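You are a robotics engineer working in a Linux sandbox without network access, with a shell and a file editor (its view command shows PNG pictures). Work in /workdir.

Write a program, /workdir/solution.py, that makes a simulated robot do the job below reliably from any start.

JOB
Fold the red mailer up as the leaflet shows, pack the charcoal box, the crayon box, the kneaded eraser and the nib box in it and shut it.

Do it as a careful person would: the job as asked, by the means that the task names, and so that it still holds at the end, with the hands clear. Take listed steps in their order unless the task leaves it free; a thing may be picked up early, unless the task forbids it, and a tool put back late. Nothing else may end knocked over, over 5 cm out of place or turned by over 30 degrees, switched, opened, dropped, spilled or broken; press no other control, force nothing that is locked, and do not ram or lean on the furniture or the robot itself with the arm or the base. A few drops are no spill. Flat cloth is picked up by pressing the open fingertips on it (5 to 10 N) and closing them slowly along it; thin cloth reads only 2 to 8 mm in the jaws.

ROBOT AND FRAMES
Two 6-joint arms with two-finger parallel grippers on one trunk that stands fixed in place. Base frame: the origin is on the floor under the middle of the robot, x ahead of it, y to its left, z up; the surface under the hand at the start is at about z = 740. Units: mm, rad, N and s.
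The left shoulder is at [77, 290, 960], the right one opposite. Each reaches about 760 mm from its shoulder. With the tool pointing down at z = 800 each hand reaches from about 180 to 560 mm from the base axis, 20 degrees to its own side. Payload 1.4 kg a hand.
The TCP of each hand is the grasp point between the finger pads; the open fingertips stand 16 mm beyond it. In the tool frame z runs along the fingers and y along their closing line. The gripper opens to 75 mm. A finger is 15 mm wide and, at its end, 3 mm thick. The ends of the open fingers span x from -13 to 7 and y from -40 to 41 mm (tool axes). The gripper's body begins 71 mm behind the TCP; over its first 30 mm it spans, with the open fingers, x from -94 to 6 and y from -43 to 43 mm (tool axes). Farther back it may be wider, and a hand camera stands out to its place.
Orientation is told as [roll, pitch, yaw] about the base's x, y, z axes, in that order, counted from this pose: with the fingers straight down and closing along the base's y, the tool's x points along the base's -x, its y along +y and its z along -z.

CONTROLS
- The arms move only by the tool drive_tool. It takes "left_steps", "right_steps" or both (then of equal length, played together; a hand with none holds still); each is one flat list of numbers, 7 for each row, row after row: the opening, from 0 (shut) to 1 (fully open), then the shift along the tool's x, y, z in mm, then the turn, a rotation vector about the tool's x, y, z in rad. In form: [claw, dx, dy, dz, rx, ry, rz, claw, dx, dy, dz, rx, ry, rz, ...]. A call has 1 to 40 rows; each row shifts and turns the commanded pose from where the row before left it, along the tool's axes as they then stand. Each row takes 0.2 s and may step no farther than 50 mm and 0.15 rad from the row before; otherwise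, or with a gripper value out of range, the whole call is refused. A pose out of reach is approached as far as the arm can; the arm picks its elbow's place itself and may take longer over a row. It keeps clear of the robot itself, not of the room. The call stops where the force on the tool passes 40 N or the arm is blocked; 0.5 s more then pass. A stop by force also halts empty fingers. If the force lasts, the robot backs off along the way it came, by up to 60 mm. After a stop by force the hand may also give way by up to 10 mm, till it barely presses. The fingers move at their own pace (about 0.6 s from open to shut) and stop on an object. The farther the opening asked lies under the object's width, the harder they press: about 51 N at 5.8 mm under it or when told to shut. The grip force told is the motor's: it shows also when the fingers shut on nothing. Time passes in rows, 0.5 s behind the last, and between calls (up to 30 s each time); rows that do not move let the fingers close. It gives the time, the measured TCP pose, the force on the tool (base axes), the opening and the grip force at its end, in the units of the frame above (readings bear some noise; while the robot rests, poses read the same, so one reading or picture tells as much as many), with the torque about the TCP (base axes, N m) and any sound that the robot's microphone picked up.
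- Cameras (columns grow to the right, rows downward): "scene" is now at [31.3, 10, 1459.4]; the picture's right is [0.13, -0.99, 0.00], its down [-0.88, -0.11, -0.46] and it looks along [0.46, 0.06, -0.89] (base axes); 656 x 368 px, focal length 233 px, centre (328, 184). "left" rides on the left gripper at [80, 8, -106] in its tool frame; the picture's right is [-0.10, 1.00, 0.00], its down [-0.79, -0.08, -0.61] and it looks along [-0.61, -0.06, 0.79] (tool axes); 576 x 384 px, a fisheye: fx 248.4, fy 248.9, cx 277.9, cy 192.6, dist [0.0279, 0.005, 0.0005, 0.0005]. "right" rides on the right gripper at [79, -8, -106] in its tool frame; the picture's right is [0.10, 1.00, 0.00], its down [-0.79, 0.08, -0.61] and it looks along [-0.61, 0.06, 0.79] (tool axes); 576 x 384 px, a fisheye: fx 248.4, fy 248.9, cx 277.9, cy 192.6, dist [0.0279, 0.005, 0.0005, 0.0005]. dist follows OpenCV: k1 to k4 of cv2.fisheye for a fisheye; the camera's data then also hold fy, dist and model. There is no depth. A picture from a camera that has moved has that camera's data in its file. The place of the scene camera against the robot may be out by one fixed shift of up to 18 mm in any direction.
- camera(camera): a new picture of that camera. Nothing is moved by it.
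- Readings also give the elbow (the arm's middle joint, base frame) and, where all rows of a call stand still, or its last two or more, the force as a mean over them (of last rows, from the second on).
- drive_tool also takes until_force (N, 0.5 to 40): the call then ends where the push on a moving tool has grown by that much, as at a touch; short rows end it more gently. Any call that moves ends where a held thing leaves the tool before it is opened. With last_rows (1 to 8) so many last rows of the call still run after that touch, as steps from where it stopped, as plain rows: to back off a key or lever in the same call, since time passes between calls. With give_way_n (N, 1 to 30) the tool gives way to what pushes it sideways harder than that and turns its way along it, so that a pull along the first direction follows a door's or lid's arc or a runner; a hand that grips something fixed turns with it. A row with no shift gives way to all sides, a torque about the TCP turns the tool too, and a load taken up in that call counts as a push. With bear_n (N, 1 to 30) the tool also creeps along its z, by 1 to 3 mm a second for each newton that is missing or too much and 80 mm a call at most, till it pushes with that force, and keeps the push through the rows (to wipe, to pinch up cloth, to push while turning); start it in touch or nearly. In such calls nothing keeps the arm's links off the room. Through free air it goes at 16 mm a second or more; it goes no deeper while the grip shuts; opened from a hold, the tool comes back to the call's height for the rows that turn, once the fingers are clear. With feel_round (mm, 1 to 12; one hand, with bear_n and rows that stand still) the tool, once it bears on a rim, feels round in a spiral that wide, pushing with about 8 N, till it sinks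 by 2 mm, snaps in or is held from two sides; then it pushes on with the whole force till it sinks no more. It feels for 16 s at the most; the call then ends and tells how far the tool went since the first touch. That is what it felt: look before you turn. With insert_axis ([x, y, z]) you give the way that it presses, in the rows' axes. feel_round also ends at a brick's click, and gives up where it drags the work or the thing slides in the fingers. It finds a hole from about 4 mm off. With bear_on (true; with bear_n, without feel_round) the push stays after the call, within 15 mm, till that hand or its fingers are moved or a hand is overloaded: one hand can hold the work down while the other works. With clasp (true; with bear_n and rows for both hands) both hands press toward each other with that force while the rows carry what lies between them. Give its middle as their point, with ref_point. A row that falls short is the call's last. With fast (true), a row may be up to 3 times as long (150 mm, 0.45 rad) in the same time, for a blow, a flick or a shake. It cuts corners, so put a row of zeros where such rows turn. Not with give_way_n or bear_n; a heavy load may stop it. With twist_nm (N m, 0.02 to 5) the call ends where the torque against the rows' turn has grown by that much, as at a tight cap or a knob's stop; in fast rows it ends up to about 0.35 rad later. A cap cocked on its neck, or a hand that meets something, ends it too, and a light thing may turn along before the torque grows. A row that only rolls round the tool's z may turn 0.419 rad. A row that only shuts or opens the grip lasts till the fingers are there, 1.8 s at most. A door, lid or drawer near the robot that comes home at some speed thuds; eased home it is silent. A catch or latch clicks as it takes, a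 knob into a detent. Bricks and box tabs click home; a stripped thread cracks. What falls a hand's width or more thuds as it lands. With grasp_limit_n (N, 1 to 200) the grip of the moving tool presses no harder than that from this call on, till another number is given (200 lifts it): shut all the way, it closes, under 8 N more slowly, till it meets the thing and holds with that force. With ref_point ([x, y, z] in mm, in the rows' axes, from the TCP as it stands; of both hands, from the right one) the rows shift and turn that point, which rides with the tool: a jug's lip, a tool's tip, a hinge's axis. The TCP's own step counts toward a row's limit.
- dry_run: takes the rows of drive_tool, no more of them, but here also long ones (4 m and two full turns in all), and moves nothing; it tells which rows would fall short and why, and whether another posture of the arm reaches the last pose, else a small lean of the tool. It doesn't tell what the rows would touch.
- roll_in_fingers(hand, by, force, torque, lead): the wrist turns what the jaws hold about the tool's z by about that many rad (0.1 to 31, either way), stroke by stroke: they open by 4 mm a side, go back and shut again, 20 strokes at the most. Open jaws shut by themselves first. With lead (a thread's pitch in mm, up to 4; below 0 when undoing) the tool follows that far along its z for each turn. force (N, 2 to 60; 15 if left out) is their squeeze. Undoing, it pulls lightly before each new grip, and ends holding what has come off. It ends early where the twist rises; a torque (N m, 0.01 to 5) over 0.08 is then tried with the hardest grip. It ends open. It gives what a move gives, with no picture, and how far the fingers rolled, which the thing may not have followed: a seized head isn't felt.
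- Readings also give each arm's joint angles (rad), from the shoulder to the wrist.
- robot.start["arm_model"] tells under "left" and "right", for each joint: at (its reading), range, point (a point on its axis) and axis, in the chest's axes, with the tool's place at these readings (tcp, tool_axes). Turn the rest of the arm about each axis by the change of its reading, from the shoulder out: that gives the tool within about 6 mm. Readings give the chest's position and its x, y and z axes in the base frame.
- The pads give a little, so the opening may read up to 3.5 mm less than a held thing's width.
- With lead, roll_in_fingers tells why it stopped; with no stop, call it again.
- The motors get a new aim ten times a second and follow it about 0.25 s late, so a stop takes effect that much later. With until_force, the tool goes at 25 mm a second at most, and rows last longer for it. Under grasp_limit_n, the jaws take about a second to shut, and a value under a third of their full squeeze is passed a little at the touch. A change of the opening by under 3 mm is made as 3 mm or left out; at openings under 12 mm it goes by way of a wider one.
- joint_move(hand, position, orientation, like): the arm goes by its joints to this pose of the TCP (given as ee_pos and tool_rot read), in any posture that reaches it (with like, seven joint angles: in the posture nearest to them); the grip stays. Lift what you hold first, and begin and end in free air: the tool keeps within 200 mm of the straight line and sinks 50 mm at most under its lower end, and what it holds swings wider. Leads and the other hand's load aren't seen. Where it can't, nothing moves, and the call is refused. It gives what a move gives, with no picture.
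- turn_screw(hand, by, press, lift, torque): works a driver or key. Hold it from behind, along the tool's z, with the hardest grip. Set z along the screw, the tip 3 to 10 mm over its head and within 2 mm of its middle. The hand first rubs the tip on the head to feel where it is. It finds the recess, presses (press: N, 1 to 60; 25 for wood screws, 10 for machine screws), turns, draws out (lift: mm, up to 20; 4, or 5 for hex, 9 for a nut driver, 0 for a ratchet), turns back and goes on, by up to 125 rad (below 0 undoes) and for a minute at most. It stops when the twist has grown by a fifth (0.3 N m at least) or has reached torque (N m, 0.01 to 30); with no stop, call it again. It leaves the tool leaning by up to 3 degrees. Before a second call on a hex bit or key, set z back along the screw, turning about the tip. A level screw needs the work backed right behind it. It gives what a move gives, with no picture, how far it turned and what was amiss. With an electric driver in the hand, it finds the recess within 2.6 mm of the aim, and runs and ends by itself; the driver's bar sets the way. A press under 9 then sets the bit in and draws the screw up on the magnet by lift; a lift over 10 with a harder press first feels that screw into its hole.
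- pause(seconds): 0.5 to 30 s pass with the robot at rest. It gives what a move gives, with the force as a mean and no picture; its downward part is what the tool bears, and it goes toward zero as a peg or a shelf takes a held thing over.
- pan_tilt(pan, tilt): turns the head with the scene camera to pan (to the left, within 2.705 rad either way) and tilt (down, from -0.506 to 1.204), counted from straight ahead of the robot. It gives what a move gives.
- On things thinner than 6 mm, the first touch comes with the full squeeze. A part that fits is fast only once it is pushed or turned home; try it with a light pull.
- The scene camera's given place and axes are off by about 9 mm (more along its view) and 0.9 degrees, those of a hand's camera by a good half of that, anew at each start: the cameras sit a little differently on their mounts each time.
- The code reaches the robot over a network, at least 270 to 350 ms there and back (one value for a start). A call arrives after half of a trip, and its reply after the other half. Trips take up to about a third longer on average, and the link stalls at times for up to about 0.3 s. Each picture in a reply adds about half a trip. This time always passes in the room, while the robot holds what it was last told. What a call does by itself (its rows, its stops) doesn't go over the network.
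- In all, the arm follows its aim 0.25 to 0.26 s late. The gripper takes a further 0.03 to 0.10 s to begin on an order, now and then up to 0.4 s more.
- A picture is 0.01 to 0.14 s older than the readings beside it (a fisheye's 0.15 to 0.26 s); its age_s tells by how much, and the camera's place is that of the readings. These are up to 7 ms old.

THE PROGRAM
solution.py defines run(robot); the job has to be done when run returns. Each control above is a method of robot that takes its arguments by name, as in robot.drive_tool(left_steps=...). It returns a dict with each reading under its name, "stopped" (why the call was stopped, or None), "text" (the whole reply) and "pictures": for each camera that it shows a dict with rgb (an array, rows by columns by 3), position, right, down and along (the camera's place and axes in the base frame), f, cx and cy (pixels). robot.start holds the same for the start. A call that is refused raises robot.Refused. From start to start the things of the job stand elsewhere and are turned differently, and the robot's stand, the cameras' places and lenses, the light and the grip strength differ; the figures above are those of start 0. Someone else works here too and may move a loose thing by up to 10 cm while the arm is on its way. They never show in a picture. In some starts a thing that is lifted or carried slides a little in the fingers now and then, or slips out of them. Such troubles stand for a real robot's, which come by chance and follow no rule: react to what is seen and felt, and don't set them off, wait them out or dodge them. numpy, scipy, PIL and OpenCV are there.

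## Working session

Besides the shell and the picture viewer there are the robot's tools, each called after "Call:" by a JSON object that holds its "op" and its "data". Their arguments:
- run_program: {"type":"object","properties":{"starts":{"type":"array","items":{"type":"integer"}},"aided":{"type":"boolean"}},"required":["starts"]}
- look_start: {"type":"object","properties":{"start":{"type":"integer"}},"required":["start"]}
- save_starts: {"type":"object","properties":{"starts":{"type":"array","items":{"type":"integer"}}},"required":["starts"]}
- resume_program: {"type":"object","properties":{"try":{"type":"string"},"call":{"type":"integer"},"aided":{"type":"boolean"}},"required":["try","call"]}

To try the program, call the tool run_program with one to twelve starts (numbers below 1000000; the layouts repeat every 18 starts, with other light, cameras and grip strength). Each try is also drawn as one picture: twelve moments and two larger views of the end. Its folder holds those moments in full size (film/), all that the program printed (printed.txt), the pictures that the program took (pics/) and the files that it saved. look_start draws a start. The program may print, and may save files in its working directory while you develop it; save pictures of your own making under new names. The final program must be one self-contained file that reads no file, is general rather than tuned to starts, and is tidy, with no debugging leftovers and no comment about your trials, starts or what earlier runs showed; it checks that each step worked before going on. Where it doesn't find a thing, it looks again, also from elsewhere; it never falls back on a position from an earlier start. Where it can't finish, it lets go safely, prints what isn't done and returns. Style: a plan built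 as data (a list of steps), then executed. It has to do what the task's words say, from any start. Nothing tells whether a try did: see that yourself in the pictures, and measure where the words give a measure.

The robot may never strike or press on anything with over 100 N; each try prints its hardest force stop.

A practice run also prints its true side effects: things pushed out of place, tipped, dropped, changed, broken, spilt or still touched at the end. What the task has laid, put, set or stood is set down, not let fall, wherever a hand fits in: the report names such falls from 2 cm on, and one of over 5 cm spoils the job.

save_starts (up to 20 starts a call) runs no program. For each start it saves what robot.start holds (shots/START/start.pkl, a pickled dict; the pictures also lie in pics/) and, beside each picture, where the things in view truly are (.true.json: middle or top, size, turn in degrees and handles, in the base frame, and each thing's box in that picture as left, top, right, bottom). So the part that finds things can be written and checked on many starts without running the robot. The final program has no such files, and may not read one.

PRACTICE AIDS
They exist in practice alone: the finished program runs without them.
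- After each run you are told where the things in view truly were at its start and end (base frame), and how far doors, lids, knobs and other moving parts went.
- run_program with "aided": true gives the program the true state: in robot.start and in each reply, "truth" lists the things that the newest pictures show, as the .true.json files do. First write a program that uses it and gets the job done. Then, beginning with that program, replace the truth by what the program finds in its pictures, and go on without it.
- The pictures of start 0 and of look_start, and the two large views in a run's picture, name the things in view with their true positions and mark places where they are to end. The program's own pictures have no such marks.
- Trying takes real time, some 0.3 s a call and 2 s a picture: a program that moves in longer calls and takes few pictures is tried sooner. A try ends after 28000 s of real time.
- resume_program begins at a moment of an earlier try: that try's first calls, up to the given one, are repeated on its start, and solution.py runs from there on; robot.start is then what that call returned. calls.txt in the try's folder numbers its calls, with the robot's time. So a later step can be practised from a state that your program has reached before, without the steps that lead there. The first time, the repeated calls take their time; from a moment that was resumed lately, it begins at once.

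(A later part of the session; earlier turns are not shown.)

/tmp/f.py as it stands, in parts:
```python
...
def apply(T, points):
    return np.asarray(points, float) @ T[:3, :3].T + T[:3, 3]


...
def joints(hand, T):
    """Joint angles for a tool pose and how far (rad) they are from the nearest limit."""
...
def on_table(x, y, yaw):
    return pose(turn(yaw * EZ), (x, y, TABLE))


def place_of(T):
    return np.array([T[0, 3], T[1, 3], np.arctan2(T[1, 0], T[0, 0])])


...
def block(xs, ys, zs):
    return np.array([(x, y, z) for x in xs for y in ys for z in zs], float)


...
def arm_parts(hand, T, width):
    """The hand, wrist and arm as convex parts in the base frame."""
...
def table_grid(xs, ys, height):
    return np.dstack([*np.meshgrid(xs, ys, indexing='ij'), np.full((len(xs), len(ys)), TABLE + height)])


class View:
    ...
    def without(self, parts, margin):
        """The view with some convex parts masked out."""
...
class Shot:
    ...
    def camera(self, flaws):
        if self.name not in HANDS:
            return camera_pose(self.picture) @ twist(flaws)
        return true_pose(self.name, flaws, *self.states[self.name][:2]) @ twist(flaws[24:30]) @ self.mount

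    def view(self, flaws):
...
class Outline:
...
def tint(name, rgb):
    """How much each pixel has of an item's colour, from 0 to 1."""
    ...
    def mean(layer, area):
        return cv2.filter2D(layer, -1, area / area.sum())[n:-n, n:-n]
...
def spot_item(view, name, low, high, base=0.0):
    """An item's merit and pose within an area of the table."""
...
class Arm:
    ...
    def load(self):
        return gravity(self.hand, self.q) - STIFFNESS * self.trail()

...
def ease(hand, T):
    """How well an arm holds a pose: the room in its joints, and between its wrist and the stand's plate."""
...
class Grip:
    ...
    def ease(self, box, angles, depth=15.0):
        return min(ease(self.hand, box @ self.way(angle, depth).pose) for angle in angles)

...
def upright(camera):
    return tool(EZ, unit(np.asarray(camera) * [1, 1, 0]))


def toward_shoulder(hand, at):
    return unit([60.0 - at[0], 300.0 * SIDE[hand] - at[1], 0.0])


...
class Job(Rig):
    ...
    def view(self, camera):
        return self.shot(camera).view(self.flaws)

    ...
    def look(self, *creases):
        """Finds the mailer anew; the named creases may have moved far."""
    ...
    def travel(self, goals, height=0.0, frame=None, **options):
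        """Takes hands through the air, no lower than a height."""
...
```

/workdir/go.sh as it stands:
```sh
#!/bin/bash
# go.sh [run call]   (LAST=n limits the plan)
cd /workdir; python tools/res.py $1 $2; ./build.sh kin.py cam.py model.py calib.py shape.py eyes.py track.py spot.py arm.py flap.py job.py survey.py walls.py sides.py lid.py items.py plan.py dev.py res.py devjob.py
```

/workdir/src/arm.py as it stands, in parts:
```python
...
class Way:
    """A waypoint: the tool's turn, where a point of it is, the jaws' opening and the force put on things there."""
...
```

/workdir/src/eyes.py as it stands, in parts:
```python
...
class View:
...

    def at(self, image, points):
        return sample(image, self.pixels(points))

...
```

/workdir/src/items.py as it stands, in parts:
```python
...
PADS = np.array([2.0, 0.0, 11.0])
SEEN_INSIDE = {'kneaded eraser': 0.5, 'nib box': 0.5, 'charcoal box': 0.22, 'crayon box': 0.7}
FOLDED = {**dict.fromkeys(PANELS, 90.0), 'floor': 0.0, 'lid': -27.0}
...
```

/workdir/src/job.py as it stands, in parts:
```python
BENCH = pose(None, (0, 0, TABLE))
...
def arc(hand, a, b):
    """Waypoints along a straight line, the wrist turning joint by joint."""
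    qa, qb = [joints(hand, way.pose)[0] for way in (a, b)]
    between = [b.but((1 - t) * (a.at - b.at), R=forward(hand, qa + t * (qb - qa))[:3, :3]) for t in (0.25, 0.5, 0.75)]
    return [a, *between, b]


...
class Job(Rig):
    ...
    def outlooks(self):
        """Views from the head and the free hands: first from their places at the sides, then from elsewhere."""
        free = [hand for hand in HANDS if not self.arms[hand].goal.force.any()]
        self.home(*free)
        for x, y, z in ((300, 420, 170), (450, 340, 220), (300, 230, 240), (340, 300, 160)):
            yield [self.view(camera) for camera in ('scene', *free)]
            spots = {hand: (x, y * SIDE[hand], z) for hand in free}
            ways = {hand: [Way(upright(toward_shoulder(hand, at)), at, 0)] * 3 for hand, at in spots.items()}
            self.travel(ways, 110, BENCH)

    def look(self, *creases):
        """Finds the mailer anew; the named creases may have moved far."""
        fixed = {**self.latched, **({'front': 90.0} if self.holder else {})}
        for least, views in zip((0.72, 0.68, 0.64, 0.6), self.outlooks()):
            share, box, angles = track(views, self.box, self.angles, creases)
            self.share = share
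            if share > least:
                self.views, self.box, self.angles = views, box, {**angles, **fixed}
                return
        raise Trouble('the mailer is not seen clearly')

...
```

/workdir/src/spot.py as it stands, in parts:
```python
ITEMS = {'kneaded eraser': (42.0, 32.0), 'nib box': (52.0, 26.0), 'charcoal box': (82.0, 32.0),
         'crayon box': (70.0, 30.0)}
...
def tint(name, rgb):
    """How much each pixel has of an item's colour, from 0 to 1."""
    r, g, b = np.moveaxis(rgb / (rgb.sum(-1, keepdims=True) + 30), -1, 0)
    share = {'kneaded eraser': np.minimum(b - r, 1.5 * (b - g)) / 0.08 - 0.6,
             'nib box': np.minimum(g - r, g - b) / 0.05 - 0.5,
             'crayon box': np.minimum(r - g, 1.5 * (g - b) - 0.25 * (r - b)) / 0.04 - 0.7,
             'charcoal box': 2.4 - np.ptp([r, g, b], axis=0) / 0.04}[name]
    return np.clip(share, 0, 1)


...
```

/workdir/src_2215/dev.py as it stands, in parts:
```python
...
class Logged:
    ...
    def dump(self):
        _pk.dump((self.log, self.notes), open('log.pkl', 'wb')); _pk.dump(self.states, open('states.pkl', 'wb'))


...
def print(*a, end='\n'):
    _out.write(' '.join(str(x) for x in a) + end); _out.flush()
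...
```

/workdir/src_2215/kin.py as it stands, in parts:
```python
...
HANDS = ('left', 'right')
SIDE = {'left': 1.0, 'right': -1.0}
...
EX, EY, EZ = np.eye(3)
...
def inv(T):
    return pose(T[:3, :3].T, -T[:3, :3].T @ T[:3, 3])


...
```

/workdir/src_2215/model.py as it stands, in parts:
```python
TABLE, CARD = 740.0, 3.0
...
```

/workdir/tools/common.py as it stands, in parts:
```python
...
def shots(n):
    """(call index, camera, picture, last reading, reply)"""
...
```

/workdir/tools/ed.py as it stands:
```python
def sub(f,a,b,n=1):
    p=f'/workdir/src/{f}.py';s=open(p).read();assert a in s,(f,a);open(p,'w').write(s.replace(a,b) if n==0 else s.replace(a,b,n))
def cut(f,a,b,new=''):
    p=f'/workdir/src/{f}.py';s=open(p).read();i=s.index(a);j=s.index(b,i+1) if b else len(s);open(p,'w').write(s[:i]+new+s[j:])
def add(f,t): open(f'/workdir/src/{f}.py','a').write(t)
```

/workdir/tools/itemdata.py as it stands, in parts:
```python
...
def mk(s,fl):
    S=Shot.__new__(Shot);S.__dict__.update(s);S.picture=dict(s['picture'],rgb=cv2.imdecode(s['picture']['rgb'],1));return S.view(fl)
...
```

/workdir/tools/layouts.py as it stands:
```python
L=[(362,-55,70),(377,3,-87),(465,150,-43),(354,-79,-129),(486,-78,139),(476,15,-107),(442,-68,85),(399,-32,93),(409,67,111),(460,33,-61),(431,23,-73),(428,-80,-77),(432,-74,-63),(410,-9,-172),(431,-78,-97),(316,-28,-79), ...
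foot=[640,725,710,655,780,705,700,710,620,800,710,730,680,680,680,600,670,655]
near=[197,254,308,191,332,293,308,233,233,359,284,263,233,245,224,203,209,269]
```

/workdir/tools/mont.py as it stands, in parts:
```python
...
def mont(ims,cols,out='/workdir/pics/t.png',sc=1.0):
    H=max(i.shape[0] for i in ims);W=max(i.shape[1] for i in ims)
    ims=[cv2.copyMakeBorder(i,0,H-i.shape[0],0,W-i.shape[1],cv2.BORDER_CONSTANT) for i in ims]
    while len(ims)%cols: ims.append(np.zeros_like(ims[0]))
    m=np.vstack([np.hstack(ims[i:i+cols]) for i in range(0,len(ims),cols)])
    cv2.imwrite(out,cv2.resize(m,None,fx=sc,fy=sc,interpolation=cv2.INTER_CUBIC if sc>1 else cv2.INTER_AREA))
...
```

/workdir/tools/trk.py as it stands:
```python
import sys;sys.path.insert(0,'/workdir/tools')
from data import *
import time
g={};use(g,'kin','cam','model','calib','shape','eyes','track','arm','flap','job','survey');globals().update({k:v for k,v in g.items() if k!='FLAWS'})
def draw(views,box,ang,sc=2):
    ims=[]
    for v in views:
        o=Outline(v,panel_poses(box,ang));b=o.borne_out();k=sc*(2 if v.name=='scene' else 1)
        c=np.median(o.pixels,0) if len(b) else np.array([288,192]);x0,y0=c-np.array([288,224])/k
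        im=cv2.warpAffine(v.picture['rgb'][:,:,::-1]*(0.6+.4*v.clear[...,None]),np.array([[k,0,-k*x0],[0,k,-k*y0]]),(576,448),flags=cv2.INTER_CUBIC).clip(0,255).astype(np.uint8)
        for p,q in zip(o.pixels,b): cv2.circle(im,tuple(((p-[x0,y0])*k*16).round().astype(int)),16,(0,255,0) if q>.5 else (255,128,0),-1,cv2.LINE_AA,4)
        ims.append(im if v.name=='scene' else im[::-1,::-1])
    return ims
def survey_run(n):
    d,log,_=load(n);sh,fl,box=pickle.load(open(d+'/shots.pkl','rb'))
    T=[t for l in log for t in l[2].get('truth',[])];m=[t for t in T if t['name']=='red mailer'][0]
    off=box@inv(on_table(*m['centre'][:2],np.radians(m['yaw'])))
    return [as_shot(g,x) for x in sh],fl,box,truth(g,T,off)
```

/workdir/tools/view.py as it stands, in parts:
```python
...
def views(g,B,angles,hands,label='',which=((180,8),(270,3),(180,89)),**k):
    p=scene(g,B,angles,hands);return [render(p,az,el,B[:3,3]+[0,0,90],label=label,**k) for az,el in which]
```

View /workdir/pics/t.png

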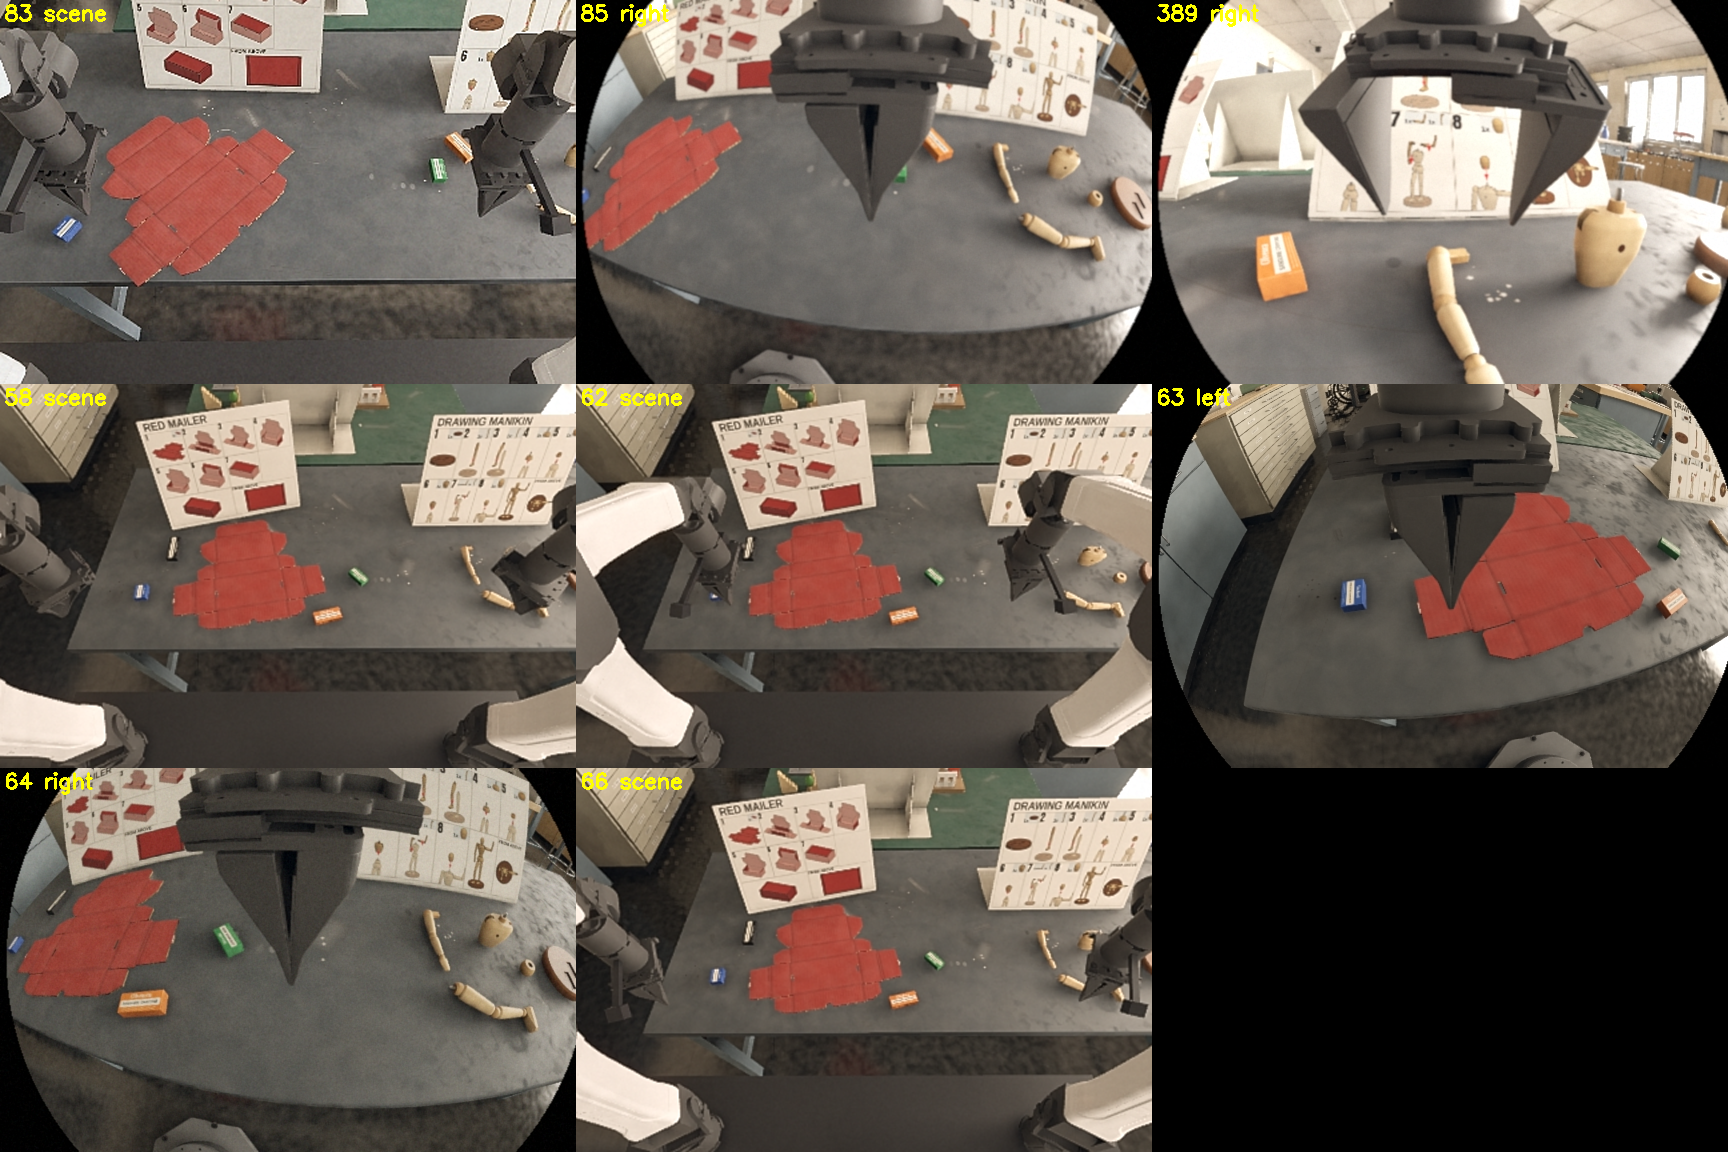

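```bash
cd /workdir && ls tools | tr '\n' ' '; echo; grep -l "spot_item" tools/*.py; ls -la runs/*/shots.pkl | awk '{print $9, int($5/1e6)}' | sed 's/runs.//; s/.shots.pkl//' | tail -60 | tr '\n' ';'; cat tools/looks.py | head -40; cat tools/env2.py
```

```text
calls.py check.py common.py data.py drift.py ed.py env.py env2.py final.py full.py itemdata.py itemeval.py layouts.py looks.py mock.py mont.py packed.py pic.py pre.py pryx.py push.py rays.txt res.py ser.py shots.py top.py trace.py trk.py view.py walls_pinchslide.txt zoom.py 
tools/itemeval.py
075_start1 22;075_start12 22;075_start15 22;075_start8 22;076_start1 19;076_start11 26;076_start3 18;076_start8 16;077_start11 29;077_start13 22;077_start3 22;077_start8 23;078_start13 33;078_start3 27;078_start8 23;078_start9 30;079_start13 31;079_start3 29;079_start8 40;085_start16 4;086_start9 17;087_start9 32;088_start9 4;089_start9 7;090_start13 30;091_start13 5;092_start10 31;092_start12 22;093_start6 7;094_start24 38;094_start26 39;094_start27 39;094_start33 26;095_start6 12;096_start24 26;097_start24 21;098_start36 48;098_start37 42;098_start38 45;098_start39 43;098_start41 40;098_start43 39;098_start45 45;098_start47 45;098_start50 45;098_start51 48;098_start52 45;098_start53 15;import sys;sys.path.insert(0,'/workdir/tools')
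from trk import *
def dec(x):
    return as_shot(g,dict(x,picture=dict(x['picture'],rgb=cv2.imdecode(x['picture']['rgb'],1)))) if x['picture']['rgb'].ndim<3 else as_shot(g,x)
def looks(run):
    r,s=run.split('/');d=glob.glob('/workdir/runs/%03d_start%s'%(int(r),s))[0];shots,L,fl,off=pickle.load(open(d+'/shots.pkl','rb'))
    S=dict(shots)
    return {n:((lambda n=n:[dec(S[k]).view(fl) for k in range(max(k for k in S if k<=n and S[k]['name']=='scene'),n+1)]),before,cr,box,ang,true) for n,nv,before,cr,box,ang,true in L if n in S}
def show(a): return {k:round(v) for k,v in a.items() if abs(v)>2}
import sys,os;sys.path.insert(0,'/workdir/tools');os.chdir('/tmp')
g={};exec(open('/workdir/solution.py').read(),g);globals().update({k:v for k,v in g.items() if k!='print'})
```

```bash
cd /workdir && cat tools/itemdata.py tools/itemeval.py; ls -la /tmp/*.pkl /workdir/*.pkl 2>/dev/null; cat > /tmp/a.py <<'EOF'
import sys;sys.path.insert(0,'/workdir/tools')
from env2 import *
for hand in HANDS:
    last=Way(upright(-EX),(340,300*SIDE[hand],TABLE+160),0)
    for x,y,z in ((300, 420, 170), (450, 340, 220), (300, 230, 240), (340, 300, 160)):
        at=(x,y*SIDE[hand],z+TABLE);w=Way(upright(toward_shoulder(hand,at)),at,0)
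        print(hand,at,joints(hand,w.pose)[0].round(2),[round(ease(hand,k.pose),2) for k in arc(hand,last,w)]);last=w
EOF
python /tmp/a.py
```

```text
import sys;sys.path.insert(0,'/workdir/tools')
from common import *
use(globals(),'kin','cam','model','calib','shape','eyes','track','spot')
from layouts import foot,near
def mk(s,fl):
    S=Shot.__new__(Shot);S.__dict__.update(s);S.picture=dict(s['picture'],rgb=cv2.imdecode(s['picture']['rgb'],1));return S.view(fl)
if __name__=='__main__':
  D=[]
  for d in sorted(sum([glob.glob('/workdir/runs/%s_start*'%r) for r in sys.argv[1:]],[])):
    sh,lk,fl,off=pickle.load(open(d+'/shots.pkl','rb'));log,_=pickle.load(open(d+'/log.pkl','rb'));st=int(d.split('start')[1])
    ends=[n for n,nv,*_ in lk if nv==3];ends=ends[:1]+ends[3:4]+ends[-6:-5]
    for n,s in sh:
        if n<58 or n>=len(log): continue
        above=s['name']!='scene' and s['states'][s['name']][2]>72 and log[n-1][0]=='drive_tool' and any('grasp_limit_n' in l[1] and l[1]['grasp_limit_n']==8 for l in log[n:n+5])
        if not(above or n==58 or any(e-3<n<=e for e in ends)): continue
        T={t['name']:off@on_table(*t['centre'][:2],np.radians(t['yaw'])) for t in log[n][2].get('truth',[]) if t['name'] in ITEMS and t['centre'][2]<749.5}
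        if above and T:
            v=mk(s,fl);k=min(T,key=lambda k:np.linalg.norm(v.pixels(T[k][None,:3,3])[0]-(278,130)));T={k:T[k]}
        D.append((d[-11:],n,'above' if above else 'scene' if s['name']=='scene' else 'home',s,fl,T,near[st%18],foot[st%18]))
  pickle.dump(D,open('/tmp/items.pkl','wb'));print(len(D),Counter(x[2] for x in D))
import sys;sys.path.insert(0,'/workdir/tools')
from itemdata import *
from multiprocessing import Pool
cv2.setNumThreads(1)
D=pickle.load(open('/tmp/items.pkl','rb'))
def one(x):
    d,n,k,s,fl,T,ne,fo=x;v=mk(s,fl);out=[]
    for name,P in T.items():
        pts=apply(P,block(*[(-h/2,0,h/2) for h in ITEMS[name]],(0,16)))
        if v.at(v.clear,pts).min()<0.99 or v.at(v.red,pts).mean()>0.3 and name!='crayon box': continue
        lo,hi=np.array((ne+10,-470.)),np.array((fo+70,470.))
        if k=='above': lo,hi=np.maximum(lo,P[:2,3]-130),np.minimum(hi,P[:2,3]+130)
        if k=='home' and np.linalg.norm(v.camera[:2,3]-P[:2,3])>330: continue
        m,p=spot_item(v,name,P[:2,3]-25,P[:2,3]+25);e=place_of(inv(P)@p)*[1,1,57.3];e[2]=(e[2]+90)%180-90
        w=v.without([pts,block((fo-3,fo+40),(-300,200),(740,990))],3);f,q=spot_item(w,name,lo,hi) if len(sys.argv)>2 else (0,p)
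        out.append((k,name,m,e,f,d,n,q[:2,3]))
    return out
R=sum(Pool(2).map(one,[x for x in D if x[2] in sys.argv[1]]),[])
for k in ('scene','above','home'):
    for name in ITEMS:
        r=[x for x in R if x[:2]==(k,name)]
        if not r: continue
        m=np.sort([x[2] for x in r]);e=np.abs([x[3] for x in r]);f=sorted(r,key=lambda x:-x[4])
        print(k,name[:4],len(r),'true',m[[0,1,2,len(m)//2]],'false',np.array([x[4] for x in f[:3]]),f[0][5][-2:],f[0][6],f[0][7].round(),'err90',np.percentile(e,90,0).round(),'max',e.max(0).round())
-rw-r--r-- 1 agent agent    50455 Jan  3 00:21 /tmp/cal1.pkl
-rw-r--r-- 1 agent agent 30795420 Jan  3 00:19 /tmp/fit.pkl
-rw-r--r-- 1 agent agent 15381941 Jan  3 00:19 /tmp/fit_left.pkl
-rw-r--r-- 1 agent agent 15413494 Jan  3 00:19 /tmp/fit_right.pkl
-rw-r--r-- 1 agent agent      582 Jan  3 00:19 /tmp/half.pkl
-rw-r--r-- 1 agent agent     5985 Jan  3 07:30 /tmp/shots.pkl
left (300, 420.0, 910.0) [-0.46  0.17  1.85  1.12  1.57  0.  ] [np.float64(0.44), np.float64(0.44), np.float64(0.43), np.float64(0.43), np.float64(0.41)]
left (450, 340.0, 960.0) [-0.1   0.7   0.9   1.55  1.57  0.  ] [np.float64(0.41), np.float64(0.34), np.float64(0.26), np.float64(0.14), np.float64(-0.02)]
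left (300, 230.0, 980.0) [ 0.28  0.08  1.67  1.38  1.57 -0.  ] [np.float64(-0.02), np.float64(0.08), np.float64(0.13), np.float64(0.15), np.float64(0.15)]
left (340, 300.0, 900.0) [-0.    0.23  1.83  1.09  1.57 -0.  ] [np.float64(0.15), np.float64(0.22), np.float64(0.3), np.float64(0.37), np.float64(0.44)]
right (300, -420.0, 910.0) [-0.46  0.17  1.85  1.12  1.57  0.  ] [np.float64(0.44), np.float64(0.44), np.float64(0.43), np.float64(0.43), np.float64(0.41)]
right (450, -340.0, 960.0) [-0.1   0.7   0.9   1.55  1.57  0.  ] [np.float64(0.41), np.float64(0.34), np.float64(0.26), np.float64(0.14), np.float64(-0.02)]
right (300, -230.0, 980.0) [ 0.28  0.08  1.67  1.38  1.57 -0.  ] [np.float64(-0.02), np.float64(0.08), np.float64(0.13), np.float64(0.15), np.float64(0.15)]
right (340, -300.0, 900.0) [0.   0.23 1.83 1.09 1.57 0.  ] [np.float64(0.15), np.float64(0.22), np.float64(0.3), np.float64(0.37), np.float64(0.44)]
```

```bash
cd /workdir && mkdir -p data && cat > tools/itemdata2.py <<'EOF'
import sys;sys.path.insert(0,'/workdir/tools')
from itemdata import *
D=[]
for d in sorted(sum([glob.glob('/workdir/runs/%s_start*'%r) for r in sys.argv[2:]],[])):
    if not os.path.exists(d+'/shots.pkl'): continue
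    sh,lk,fl,off=pickle.load(open(d+'/shots.pkl','rb'));S=pickle.load(open(d+'/states.pkl','rb'));st=int(d.split('start')[1])
    ends=[n for n,nv,*_ in lk if nv==3];ends=ends[:1]+ends[6:7]+ends[-6:-5]
    for n,s in sh:
        if not(n==58 or any(e-3<n<=e for e in ends) or st==53 and 58<n<72): continue
        k=min([k for k in S if k>n+(3 if n>58 else 0)] or [max(S)]);x=pickle.loads(S[k]);T={a:b for a,b in x['items'].items() if a not in x['packed'] and b[2,3]<741}
        if st==38 and n>80: T['crayon box']=on_table(585,-388,np.radians(30))
        if st==53: T={'charcoal box':on_table(607,362,0.05),'crayon box':on_table(377,-90,np.radians(-76)),'kneaded eraser':on_table(452,421,0.1),'nib box':on_table(500,-186,0.7)}
        D.append((d[-11:],n,'scene' if s['name']=='scene' else 'home',s,fl,T,x['near'],x['far'],x['leaflet']))
for i in range(0,len(D),60): pickle.dump(D[i:i+60],open('/workdir/data/%s_%d.pkl'%(sys.argv[1],i),'wb'))
print(len(D),Counter(x[2] for x in D))
EOF
cat > tools/itemeval2.py <<'EOF'
import sys;sys.path.insert(0,'/workdir/tools')
from itemdata import *
from multiprocessing import Pool
cv2.setNumThreads(1)
D=sum([pickle.load(open(f,'rb')) for f in sorted(glob.glob('/workdir/data/it*.pkl'))],[])
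def one(x):
    d,n,k,s,fl,T,ne,fo,lf=x;v=mk(s,fl).without([block(*zip(lf.min(0),lf.max(0)))],2);out=[]
    for name,P in T.items():
        if len(sys.argv)>1 and name[:3] not in sys.argv[1]: continue
        pts=apply(P,block(*[(-h/2,0,h/2) for h in ITEMS[name]],(0,16)))
        ok=not(v.at(v.clear,pts).min()<0.99 or v.at(v.red,pts).mean()>0.3 and name!='crayon box' or k=='home' and np.linalg.norm(v.camera[:2,3]-P[:2,3])>400)
        lo,hi=np.array((ne+10,-490.)),np.array((fo+80,490.))
        m,p=spot_item(v,name,P[:2,3]-25,P[:2,3]+25) if ok else (np.nan,P);e=place_of(inv(P)@p)*[1,1,57.3];e[2]=(e[2]+90)%180-90
        f,q=spot_item(v.without([pts],3),name,lo,hi)
        out.append((k,name,m,e,f,d,n,q[:2,3]))
    return out
R=sum(Pool(2).map(one,D),[])
for k in ('scene','home'):
    for name in ITEMS:
        r=[x for x in R if x[:2]==(k,name)]
        if not r: continue
        t=sorted([x for x in r if x[2]==x[2]],key=lambda x:x[2]);f=sorted(r,key=lambda x:-x[4])
        print(k,name[:4],len(t),'med %.2f'%t[len(t)//2][2],'true',' '.join('%.2f(%s/%d)'%(x[2],x[5][-2:],x[6]) for x in t[:6]),'\n     false',' '.join('%.2f(%s/%d %d,%d)'%(x[4],x[5][-2:],x[6],*x[7]) for x in f[:6]))
EOF
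python tools/itemdata2.py it 094 098 && time python tools/itemeval2.py
```

```text
159 Counter({'home': 96, 'scene': 63})
scene knea 49 med 1.44 true 0.59(45/70) 1.02(53/58) 1.03(53/66) 1.20(27/58) 1.22(27/70) 1.25(51/58) 
     false 1.31(45/70 684,263) 0.11(26/58 239,-122) 0.09(26/70 239,-126) 0.09(26/350 238,-155) 0.05(26/133 238,-221) 0.02(51/58 479,286)
scene nib  53 med 1.39 true 0.97(47/58) 0.98(47/70) 1.03(50/412) 1.05(50/139) 1.06(53/75) 1.08(53/66) 
     false 0.00(24/326 304,-63) 0.00(36/381 204,32) 0.00(39/58 439,487) 0.00(24/58 332,120) 0.00(24/70 336,116) 0.00(24/148 336,120)
scene char 49 med 1.12 true 0.35(53/58) 0.37(53/66) 0.67(39/376) 0.78(50/412) 0.80(39/133) 0.85(50/70) 
     false 0.42(38/70 854,-430) 0.42(38/58 854,-429) 0.41(38/149 856,-430) 0.39(33/70 648,-88) 0.39(33/136 649,-88) 0.39(33/58 648,-88)
scene cray 34 med 1.23 true 1.02(53/62) 1.02(53/58) 1.04(53/75) 1.04(53/66) 1.09(33/58) 1.10(33/70) 
     false 1.27(41/70 420,-323) 0.47(38/58 559,-502) 0.42(53/58 603,361) 0.40(53/66 604,361) 0.19(37/58 543,321) 0.18(37/136 543,321)
home knea 16 med 1.85 true 1.47(50/71) 1.53(39/71) 1.67(36/68) 1.73(50/140) 1.80(33/137) 1.81(53/63) 
     false 0.42(45/72 679,270) 0.24(51/137 268,100) 0.08(39/378 725,452) 0.08(39/135 240,-201) 0.06(47/71 498,135) 0.05(39/72 211,-63)
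home nib  21 med 1.91 true 1.72(45/378) 1.73(45/136) 1.74(45/72) 1.74(53/68) 1.77(27/72) 1.78(27/355) 
     false 0.00(45/72 619,291) 0.00(45/378 538,273) 0.00(45/136 326,165) 0.00(39/377 512,488) 0.00(43/151 307,97) 0.00(53/68 487,-260)
home char 12 med 1.06 true 0.93(47/71) 1.02(41/363) 1.02(41/133) 1.03(41/71) 1.03(39/134) 1.05(39/71) 
     false 0.39(39/71 426,-341) 0.38(33/137 220,144) 0.38(50/140 234,234) 0.36(50/413 235,233) 0.35(39/134 426,-327) 0.35(39/377 422,-338)
home cray 31 med 1.85 true 0.00(41/72) 1.21(39/378) 1.22(39/72) 1.23(39/135) 1.56(33/149) 1.60(33/138) 
     false 1.89(41/72 420,-321) 0.62(53/64 563,-507) 0.58(38/151 567,-502) 0.57(53/77 563,-507) 0.57(38/72 567,-502) 0.43(53/76 559,-510)
real	4m44.595s
user	9m20.949s
sys	0m0.642s
```

```bash
cd /workdir && cat > /tmp/a.py <<'EOF'
import sys;sys.path.insert(0,'/workdir/tools')
from itemdata import *
D=sum([pickle.load(open(f,'rb')) for f in sorted(glob.glob('/workdir/data/it*.pkl'))],[]);ims=[]
for d,n,k,s,fl,T,ne,fo,lf in D:
    if n!=58: continue
    v=mk(s,fl);P=T['charcoal box'];m,p=spot_item(v,'charcoal box',P[:2,3]-25,P[:2,3]+25)
    g=np.dstack([*np.meshgrid(np.arange(-60,60,.5),np.arange(-40,40,.5)),np.full((160,240),16.)]);rgb=v.at(v.rgb,apply(p,g));t=tint('charcoal box',rgb)
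    grid=table_grid(np.arange(ne+20,fo-20,5.),np.arange(-400,400,5.),0);ok=v.at(v.clear*(1-v.red),grid)>.99
    print(d,'%.2f'%m,'table',np.median(v.at(v.rgb,grid)[ok],0).round(),'label',rgb[66:84,60:180].mean((0,1)).round(),'above',rgb[89:112,40:200].mean((0,1)).round(),'%.2f'%t[89:112,40:200].mean(),'below',rgb[48:61,40:200].mean((0,1)).round(),'%.2f'%t[48:61,40:200].mean())
    ims.append(rgb.astype(np.uint8))
mont(ims,6,sc=1)
EOF
python /tmp/a.py
```

```text
094_start24 1.01 table [87. 84. 81.] label [196. 186. 171.] above [73. 69. 63.] 0.92 below [69. 63. 57.] 0.85
094_start26 1.29 table [92. 95. 99.] label [203. 200. 193.] above [69. 69. 69.] 1.00 below [59. 59. 59.] 1.00
094_start27 1.20 table [101. 103. 103.] label [211. 209. 202.] above [78. 77. 74.] 1.00 below [67. 66. 63.] 1.00
094_start33 1.11 table [113. 107. 101.] label [207. 201. 191.] above [73. 67. 62.] 0.80 below [59. 54. 50.] 0.89
098_start36 1.20 table [102. 103.  99.] label [196. 191. 174.] above [67. 66. 60.] 0.98 below [53. 51. 46.] 0.97
098_start37 1.02 table [111. 106. 100.] label [213. 207. 196.] above [83. 77. 70.] 0.78 below [69. 64. 58.] 0.90
098_start50 0.95 table [89. 84. 80.] label [204. 192. 175.] above [81. 74. 67.] 0.88 below [77. 70. 62.] 0.83
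098_start51 1.13 table [85. 89. 92.] label [195. 196. 191.] above [75. 76. 76.] 1.00 below [62. 63. 62.] 1.00
098_start53 0.35 table [102.  96.  87.] label [196. 180. 158.] above [99. 89. 77.] 0.50 below [93. 84. 72.] 0.47
098_start38 1.23 table [116. 114. 111.] label [207. 204. 193.] above [80. 76. 71.] 0.94 below [72. 67. 63.] 0.97
098_start39 0.89 table [85. 83. 78.] label [196. 185. 167.] above [73. 68. 60.] 0.80 below [66. 60. 52.] 0.76
098_start41 1.15 table [ 99. 102. 100.] label [204. 204. 194.] above [78. 79. 74.] 1.00 below [71. 71. 66.] 1.00
098_start43 1.17 table [92. 93. 93.] label [208. 202. 192.] above [82. 79. 77.] 1.00 below [72. 71. 67.] 1.00
098_start45 1.11 table [93. 92. 87.] label [202. 197. 179.] above [83. 80. 72.] 0.99 below [80. 76. 67.] 0.98
098_start47 1.16 table [90. 86. 85.] label [211. 199. 187.] above [80. 74. 69.] 0.98 below [73. 67. 62.] 0.98
```

View /workdir/pics/t.png

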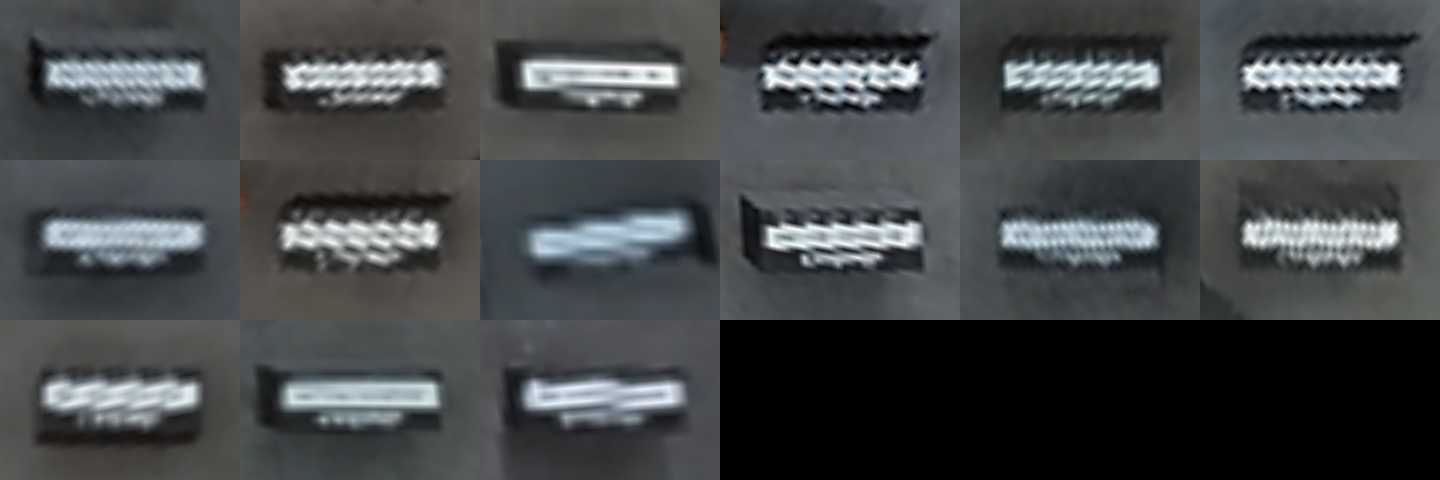

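```bash
cd /workdir && sed -n 66,100p src/items.py && cat > /tmp/e.py <<'EOF'
import sys;sys.path.insert(0,'/workdir/tools')
from ed import *
sub('eyes',"""    def at(self, image, points):""",'''    def balanced(self, gains=1.0):
        """The view with its colour cast taken out, as the table's top shows that, and with further gains."""
        other, grid = copy.copy(self), table_grid(np.arange(300.0, 660.0, 8.0), np.arange(-400.0, 400.0, 8.0), 0)
        bare = self.at(self.rgb, grid)[self.at(self.clear * (1 - self.red), grid) > 0.99]
        cast = np.median(bare, 0) + 1 if len(bare) > 50 else np.ones(3)
        other.rgb = self.rgb * np.float32(np.clip(cast.mean() / cast, 0.85, 1.18) * gains)
        return other

    def at(self, image, points):''')
sub('spot',"np.minimum(r - g, 1.5 * (g - b)","np.minimum(r - g - 0.015, 1.5 * (g - b)")
EOF
python /tmp/e.py; sed -i 's/lf.max(0)))\],2);out/lf.max(0)))],2).balanced();out/' tools/itemeval2.py; time python tools/itemeval2.py cha,cra,kne
```

```text
def seek(job, name, views, reach=np.inf, least=0.5):
    """Notes where views show an item best, within reach of its last place; tells whether they do."""
    last = job.items[name][:2, 3] if name in job.items else np.zeros(2)
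    low, high = np.maximum(last - reach, (job.near + 10, -490)), np.minimum(last + reach, (job.far + 80, 490))
    leaflet = block(*zip(job.leaflet.min(0), job.leaflet.max(0)))
    merit, place = max((spot_item(view.without([leaflet], 2), name, low, high) for view in views),
                       key=lambda match: match[0], default=(0.0, BENCH))
    job.tell_seek(name, views, merit, place)
    seen = merit > (0.25 if np.linalg.norm(place[:2, 3] - last) < 12 else least)
    if seen:
        job.items[name] = place
    return seen


def find(job, name):
    """Finds an item near its last place, else anywhere, else from other points of view."""
    if seek(job, name, job.views, 130 if name in job.items else np.inf):
        return
    if not any(seek(job, name, views, least=least) for least, views in zip((0.55, 0.5, 0.45, 0.4), job.outlooks())):
        raise Trouble('the %s is not to be seen' % name)


def is_inside(job, name):
    """Whether an item is seen in the box's red light, or was last known there and is seen nowhere else."""
    view, middle = copy.copy(job.views[0]), job.box[:2, 3]
    view.rgb = view.rgb * np.float32([1.8, 2.3, 2.3])
    merit, place = spot_item(view, name, middle - (30, 75), middle + (30, 75), CARD)
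    job.tell_seek(name + ' inside', [view], merit, place)
    if merit > SEEN_INSIDE[name]:
        job.items[name] = place
    else:
        seek(job, name, job.views)
    return (np.abs(place_of(inv(job.box) @ job.items[name])[:2]) < (90, 50)).all()
scene knea 49 med 1.53 true 0.63(45/70) 1.22(27/58) 1.24(27/70) 1.29(45/58) 1.31(53/66) 1.32(53/58) 
     false 1.30(45/70 685,262) 0.09(26/58 239,-122) 0.07(26/350 238,-155) 0.07(26/70 239,-126) 0.03(26/133 238,-221) 0.00(24/326 302,-25)
scene char 49 med 1.15 true 1.01(53/58) 1.02(53/66) 1.07(51/70) 1.08(50/412) 1.08(50/139) 1.08(51/58) 
     false 0.45(38/149 854,-429) 0.45(38/70 856,-430) 0.45(38/58 854,-429) 0.42(33/70 648,-88) 0.41(33/136 648,-88) 0.41(33/147 648,-88)
scene cray 34 med 1.22 true 0.70(33/58) 0.72(33/70) 0.91(37/58) 0.99(37/70) 0.99(39/58) 1.04(38/58) 
     false 1.19(41/70 420,-323) 0.23(38/58 559,-501) 0.21(53/58 557,-506) 0.20(53/66 566,-511) 0.08(38/396 370,31) 0.08(36/381 549,-113)
home knea 16 med 2.03 true 1.49(39/71) 1.84(50/71) 1.91(36/68) 1.92(33/137) 1.99(37/137) 2.00(50/140) 
     false 0.29(45/72 678,272) 0.13(51/137 271,100) 0.12(47/71 499,135) 0.04(50/71 231,258) 0.04(50/413 233,259) 0.04(37/369 239,256)
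home char 12 med 1.07 true 0.97(47/71) 1.02(41/133) 1.03(41/363) 1.03(39/134) 1.03(41/71) 1.04(39/71) 
     false 0.44(50/140 234,234) 0.44(50/71 234,232) 0.40(39/71 427,-343) 0.40(33/137 220,144) 0.35(39/377 424,-342) 0.35(39/134 426,-327)
home cray 31 med 1.79 true 0.00(41/72) 1.30(33/149) 1.33(33/138) 1.61(37/138) 1.62(33/72) 1.64(39/378) 
     false 1.90(41/72 420,-321) 0.31(53/64 562,-505) 0.29(53/77 558,-505) 0.27(38/72 558,-499) 0.26(38/151 558,-499) 0.12(53/68 408,-68)
real	3m36.551s
user	7m6.382s
sys	0m0.779s
```

```bash
cd /workdir && sed -i 's/r - g - 0.015/r - g - 0.008/' src/spot.py && cat > tools/inside.py <<'EOF'
import sys;sys.path.insert(0,'/workdir/tools')
from itemdata import *
from multiprocessing import Pool
cv2.setNumThreads(1)
F='/workdir/data/inside.pkl'
if not os.path.exists(F):
  D=[];A=[]
  for d in sorted(glob.glob('/workdir/runs/09[48]_start*')):
    if not os.path.exists(d+'/shots.pkl'): continue
    sh,lk,fl,off=pickle.load(open(d+'/shots.pkl','rb'));S=pickle.load(open(d+'/states.pkl','rb'));sh=dict(sh);seen=set();log,_=pickle.load(open(d+'/log.pkl','rb'))
    for n,nv,*_ in lk[::-1]:
        x=pickle.loads(S[n])
        if nv==3 and x['step']>=20 and len(x['packed']) not in seen and x['angles']['lid']<20: seen.add(len(x['packed']));D.append((d[-2:],n,sh[n-2],fl,x['box'],x['packed']))
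    for n,s in sh.items():
        if n>58 and s['name']!='scene' and s['states'][s['name']][2]>72 and log[n-1][0]=='drive_tool' and any(l[1].get('grasp_limit_n')==8 for l in log[n:n+4]):
            x=pickle.loads(S[min(k for k in S if k>n)]);c=np.array(s['picture']['position'])+150*np.array(s['picture']['along']);k=min(x['items'],key=lambda k:np.linalg.norm(x['items'][k][:3,3]-c));A.append((d[-2:],n,s,fl,k,x['items'][k]))
  pickle.dump(D,open(F,'wb'));pickle.dump(A,open('/workdir/data/above.pkl','wb'))
D=pickle.load(open(F,'rb'));A=pickle.load(open('/workdir/data/above.pkl','rb'))
def one(a):
    (d,n,s,fl,box,packed),gains=a;v=mk(s,fl);m=box[:2,3]
    if gains[0]<0: v.rgb=v.rgb*np.float32([1.8,2.3,2.3])
    else: v=v.balanced(np.array(gains))
    return [(k,k in packed,spot_item(v,k,m-(30,75),m+(30,75),CARD)[0],d,n) for k in ITEMS]
def two(a):
    d,n,s,fl,k,P=a;v=mk(s,fl).balanced();m,p=spot_item(v,k,P[:2,3]-130,P[:2,3]+130);return k,m,np.linalg.norm(p[:2,3]-P[:2,3]),d,n
for gains in eval(sys.argv[1]):
    R=sum(Pool(2).map(one,[(x,gains) for x in D]),[]);print(gains)
    for k in ITEMS:
        t=sorted(x[2:] for x in R if x[:2]==(k,True));f=sorted(x[2:] for x in R if x[:2]==(k,False))[::-1]
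        print('  ',k[:4],len(t),'true',*['%.2f(%s/%d)'%x for x in t[:4]],'| false',*['%.2f(%s/%d)'%x for x in f[:4]])
if len(sys.argv)>2:
    R=Pool(2).map(two,A)
    for k in ITEMS: print(k,*['%.2f %d(%s/%d)'%x[1:] for x in sorted(x for x in R if x[0]==k)[:4]],max(x[2] for x in R if x[0]==k))
EOF
time python tools/inside.py "[(-1,),(1.8,2.3,2.3),(1.85,2.3,2.2)]" a
```

```text
(-1,)
   knea 55 true 1.37(50/462) 1.37(50/478) 1.48(39/442) 1.53(50/446) | false 0.00(26/352) 0.00(51/442) 0.00(52/376) 0.00(50/414)
   nib  41 true 1.66(47/446) 1.69(47/430) 1.70(47/462) 1.76(26/384) | false 0.04(45/394) 0.02(24/344) 0.02(37/386) 0.01(52/419)
   char 27 true 0.47(24/376) 0.52(39/426) 0.55(47/446) 0.63(39/442) | false 0.17(24/328) 0.12(39/394) 0.11(39/410) 0.10(39/378)
   cray 13 true 0.55(52/467) 0.57(27/419) 0.64(36/447) 0.77(43/403) | false 0.39(37/418) 0.30(43/371) 0.30(47/446) 0.30(47/430)
(1.8, 2.3, 2.3)
   knea 55 true 1.43(50/478) 1.44(50/462) 1.55(39/442) 1.59(47/462) | false 0.00(52/376) 0.00(51/442) 0.00(50/414) 0.00(47/398)
   nib  41 true 1.67(47/446) 1.69(47/430) 1.74(47/462) 1.83(39/410) | false 0.01(24/328) 0.01(45/394) 0.00(24/344) 0.00(47/414)
   char 27 true 0.63(24/376) 0.69(47/446) 0.69(41/412) 0.74(50/462) | false 0.14(24/328) 0.10(39/378) 0.08(45/378) 0.08(52/435)
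   cray 13 true 0.65(27/419) 0.74(36/447) 0.80(43/403) 0.94(47/462) | false 0.32(43/371) 0.29(43/387) 0.28(50/462) 0.24(37/418)
(1.85, 2.3, 2.2)
   knea 55 true 1.37(50/462) 1.38(50/478) 1.51(39/442) 1.53(47/462) | false 0.00(52/376) 0.00(51/442) 0.00(50/414) 0.00(47/398)
   nib  41 true 1.72(47/446) 1.76(47/462) 1.77(47/430) 1.89(37/402) | false 0.03(24/344) 0.02(52/419) 0.02(37/386) 0.01(45/394)
   char 27 true 0.48(24/376) 0.54(47/446) 0.55(41/412) 0.63(39/426) | false 0.16(24/328) 0.10(39/378) 0.10(39/394) 0.10(39/410)
   cray 13 true 0.90(27/419) 0.90(43/403) 0.99(36/447) 1.07(47/462) | false 0.42(43/371) 0.38(43/387) 0.34(50/462) 0.30(37/418)
kneaded eraser 0.51 0(37/60) 1.11 0(39/74) 1.66 0(51/444) 1.70 0(39/380) 2.23606797749979
nib box 0.38 0(24/346) 1.78 0(52/75) 1.87 0(43/357) 1.90 0(52/405) 1.4142135623730951
charcoal box 0.52 0(43/60) 0.70 90(36/110) 0.84 0(41/398) 0.93 0(39/412) 90.55385138137417
crayon box 0.44 0(50/74) 1.33 0(43/74) 1.44 0(37/74) 1.57 2(39/60) 2.23606797749979
real	2m27.862s
user	4m42.352s
sys	0m1.006s
```

```bash
cd /workdir && cat > /tmp/e.py <<'EOF'
import sys;sys.path.insert(0,'/workdir/tools')
from ed import *
sub('items',"reach=np.inf, least=0.5)","reach=np.inf, least=0.6)")
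sub('items',"spot_item(view.without([leaflet], 2), name","spot_item(view.without([leaflet], 2).balanced(), name")
sub('items',"(0.55, 0.5, 0.45, 0.4)","(0.6, 0.55, 0.5, 0.4)")
sub('items',"""    view, middle = copy.copy(job.views[0]), job.box[:2, 3]
    view.rgb = view.rgb * np.float32([1.8, 2.3, 2.3])
""","""    view, middle = job.views[0].balanced((1.8, 2.3, 2.3)), job.box[:2, 3]
""")
sub('items',"'charcoal box': 0.22, 'crayon box': 0.7}","'charcoal box': 0.28, 'crayon box': 0.52}")
cut('job',"        for x, y, z in ((300, 420, 170)","    def look(","""        yield [self.view(camera) for camera in ('scene', *free)]
        for x, y, z in ((300, 420, 170), (440, 250, 150), (430, 410, 150)):
            spots = {hand: (x, y * SIDE[hand], z) for hand in free}
            ways = {hand: [Way(upright(toward_shoulder(hand, at)), at, 0)] * 3 for hand, at in spots.items()}
            self.travel(ways, 110, BENCH)
            yield [self.view(camera) for camera in ('scene', *free)]

""")
EOF
python /tmp/e.py; ./go.sh; cat > /tmp/a.py <<'EOF'
import sys;sys.path.insert(0,'/workdir/tools')
from env2 import *
import glob,pickle
for hand in HANDS[:1]:
    last=Way(upright(-EX),(340,300*SIDE[hand],TABLE+160),0)
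    for x,y,z in ((300, 420, 170), (440, 250, 150), (430, 410, 150), (340, 300, 160)):
        at=(x,y*SIDE[hand],z+TABLE);w=Way(upright(toward_shoulder(hand,at)),at,0);P=np.vstack(arm_parts(hand,w.pose,0))
        print(hand,at,np.round([ease(hand,k.pose) for k in arc(hand,last,w)],2),P.min(0).round(),P.max(0).round());last=w
for d in sorted(glob.glob('/workdir/runs/09[48]_*')):
    log,_=pickle.load(open(d+'/log.pkl','rb'))
    F=[(max(np.linalg.norm(r[h+'_force']) for h in HANDS),i) for i,(n,kw,r) in enumerate(log) if 'left_force' in r]
    print(d[-2:],' '.join('%d:%d'%(i,f) for f,i in F if f>29))
    for i,(n,kw,r) in enumerate(log):
        if 'force' in (r.get('stopped') or ''):
            h='left' if '(left hand)' in r['stopped'] else 'right';print('   STOP',i,r['stopped'][:34],[k for k in kw],[(j,np.round(log[j][2][h+'_force']).astype(int).tolist()) for j in range(i-4,i+1) if h+'_force' in log[j][2]],np.round(np.array(r[h+'_ee_pos'])-log[i-1][2][h+'_ee_pos'],1))
EOF
python /tmp/a.py
```

```text
left (300, 420.0, 910.0) [0.44 0.44 0.43 0.43 0.41] [ 21. 251. 910.] [ 433.  507. 1285.]
left (440, 250.0, 890.0) [0.41 0.42 0.41 0.37 0.3 ] [ 35. 179. 890.] [ 577.  354. 1239.]
left (430, 410.0, 890.0) [0.3  0.32 0.32 0.32 0.29] [ 32. 251. 890.] [ 567.  485. 1234.]
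left (340, 300.0, 900.0) [0.29 0.36 0.4  0.43 0.44] [ 24. 236. 900.] [ 474.  364. 1280.]
21 
   STOP 269 stopped in row 3 (right hand): the ['left_steps'] [(265, [0, 0, 12]), (266, [0, 0, 12]), (267, [-1, 0, 10]), (268, [-1, -1, 12]), (269, [0, 0, 2])] [2.4 1.9 2.5]
22 
   STOP 156 stopped in row 1 (right hand): the ['left_steps'] [(152, [1, -1, 21]), (153, [1, -1, 20]), (154, [-4, 1, 1]), (155, [2, 2, 20]), (156, [1, 1, 2])] [1.6 4.  8.1]
24 
26 
27 
28 
   STOP 159 stopped in row 21 (right hand): th ['left_steps'] [(156, [-1, 0, 2]), (157, [-1, -1, 21]), (158, [-1, -1, 21]), (159, [0, 1, 0])] [2.6 2.1 5. ]
30 
31 
   STOP 341 stopped in row 6 (left hand): the  ['right_steps'] [(337, [0, 2, 12]), (338, [-2, 2, 15]), (339, [0, 2, 15]), (340, [-2, 2, 14]), (341, [0, 0, 2])] [ 0.8 -2.2  1.3]
33 
34 
36 
37 
38 
39 
41 
43 
45 
47 
50 
   STOP 165 stopped in row 21 (right hand): th ['left_steps'] [(162, [1, -1, 2]), (163, [0, -1, 23]), (164, [0, 0, 22]), (165, [-1, 0, 0])] [1.  2.9 5.6]
   STOP 178 stopped in row 21 (right hand): th ['left_steps'] [(175, [0, -1, 1]), (176, [-1, 0, 24]), (177, [-1, 0, 22]), (178, [-1, 2, 0])] [0.4 3.1 5.6]
51 
   STOP 303 stopped in row 9 (left hand): the  ['right_steps'] [(299, [-2, 2, 13]), (300, [-3, 2, 14]), (301, [-2, 1, 13]), (302, [-2, 0, 14]), (303, [-1, 0, 2])] [ 1.6 -2.5  2.4]
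52 
53 
```

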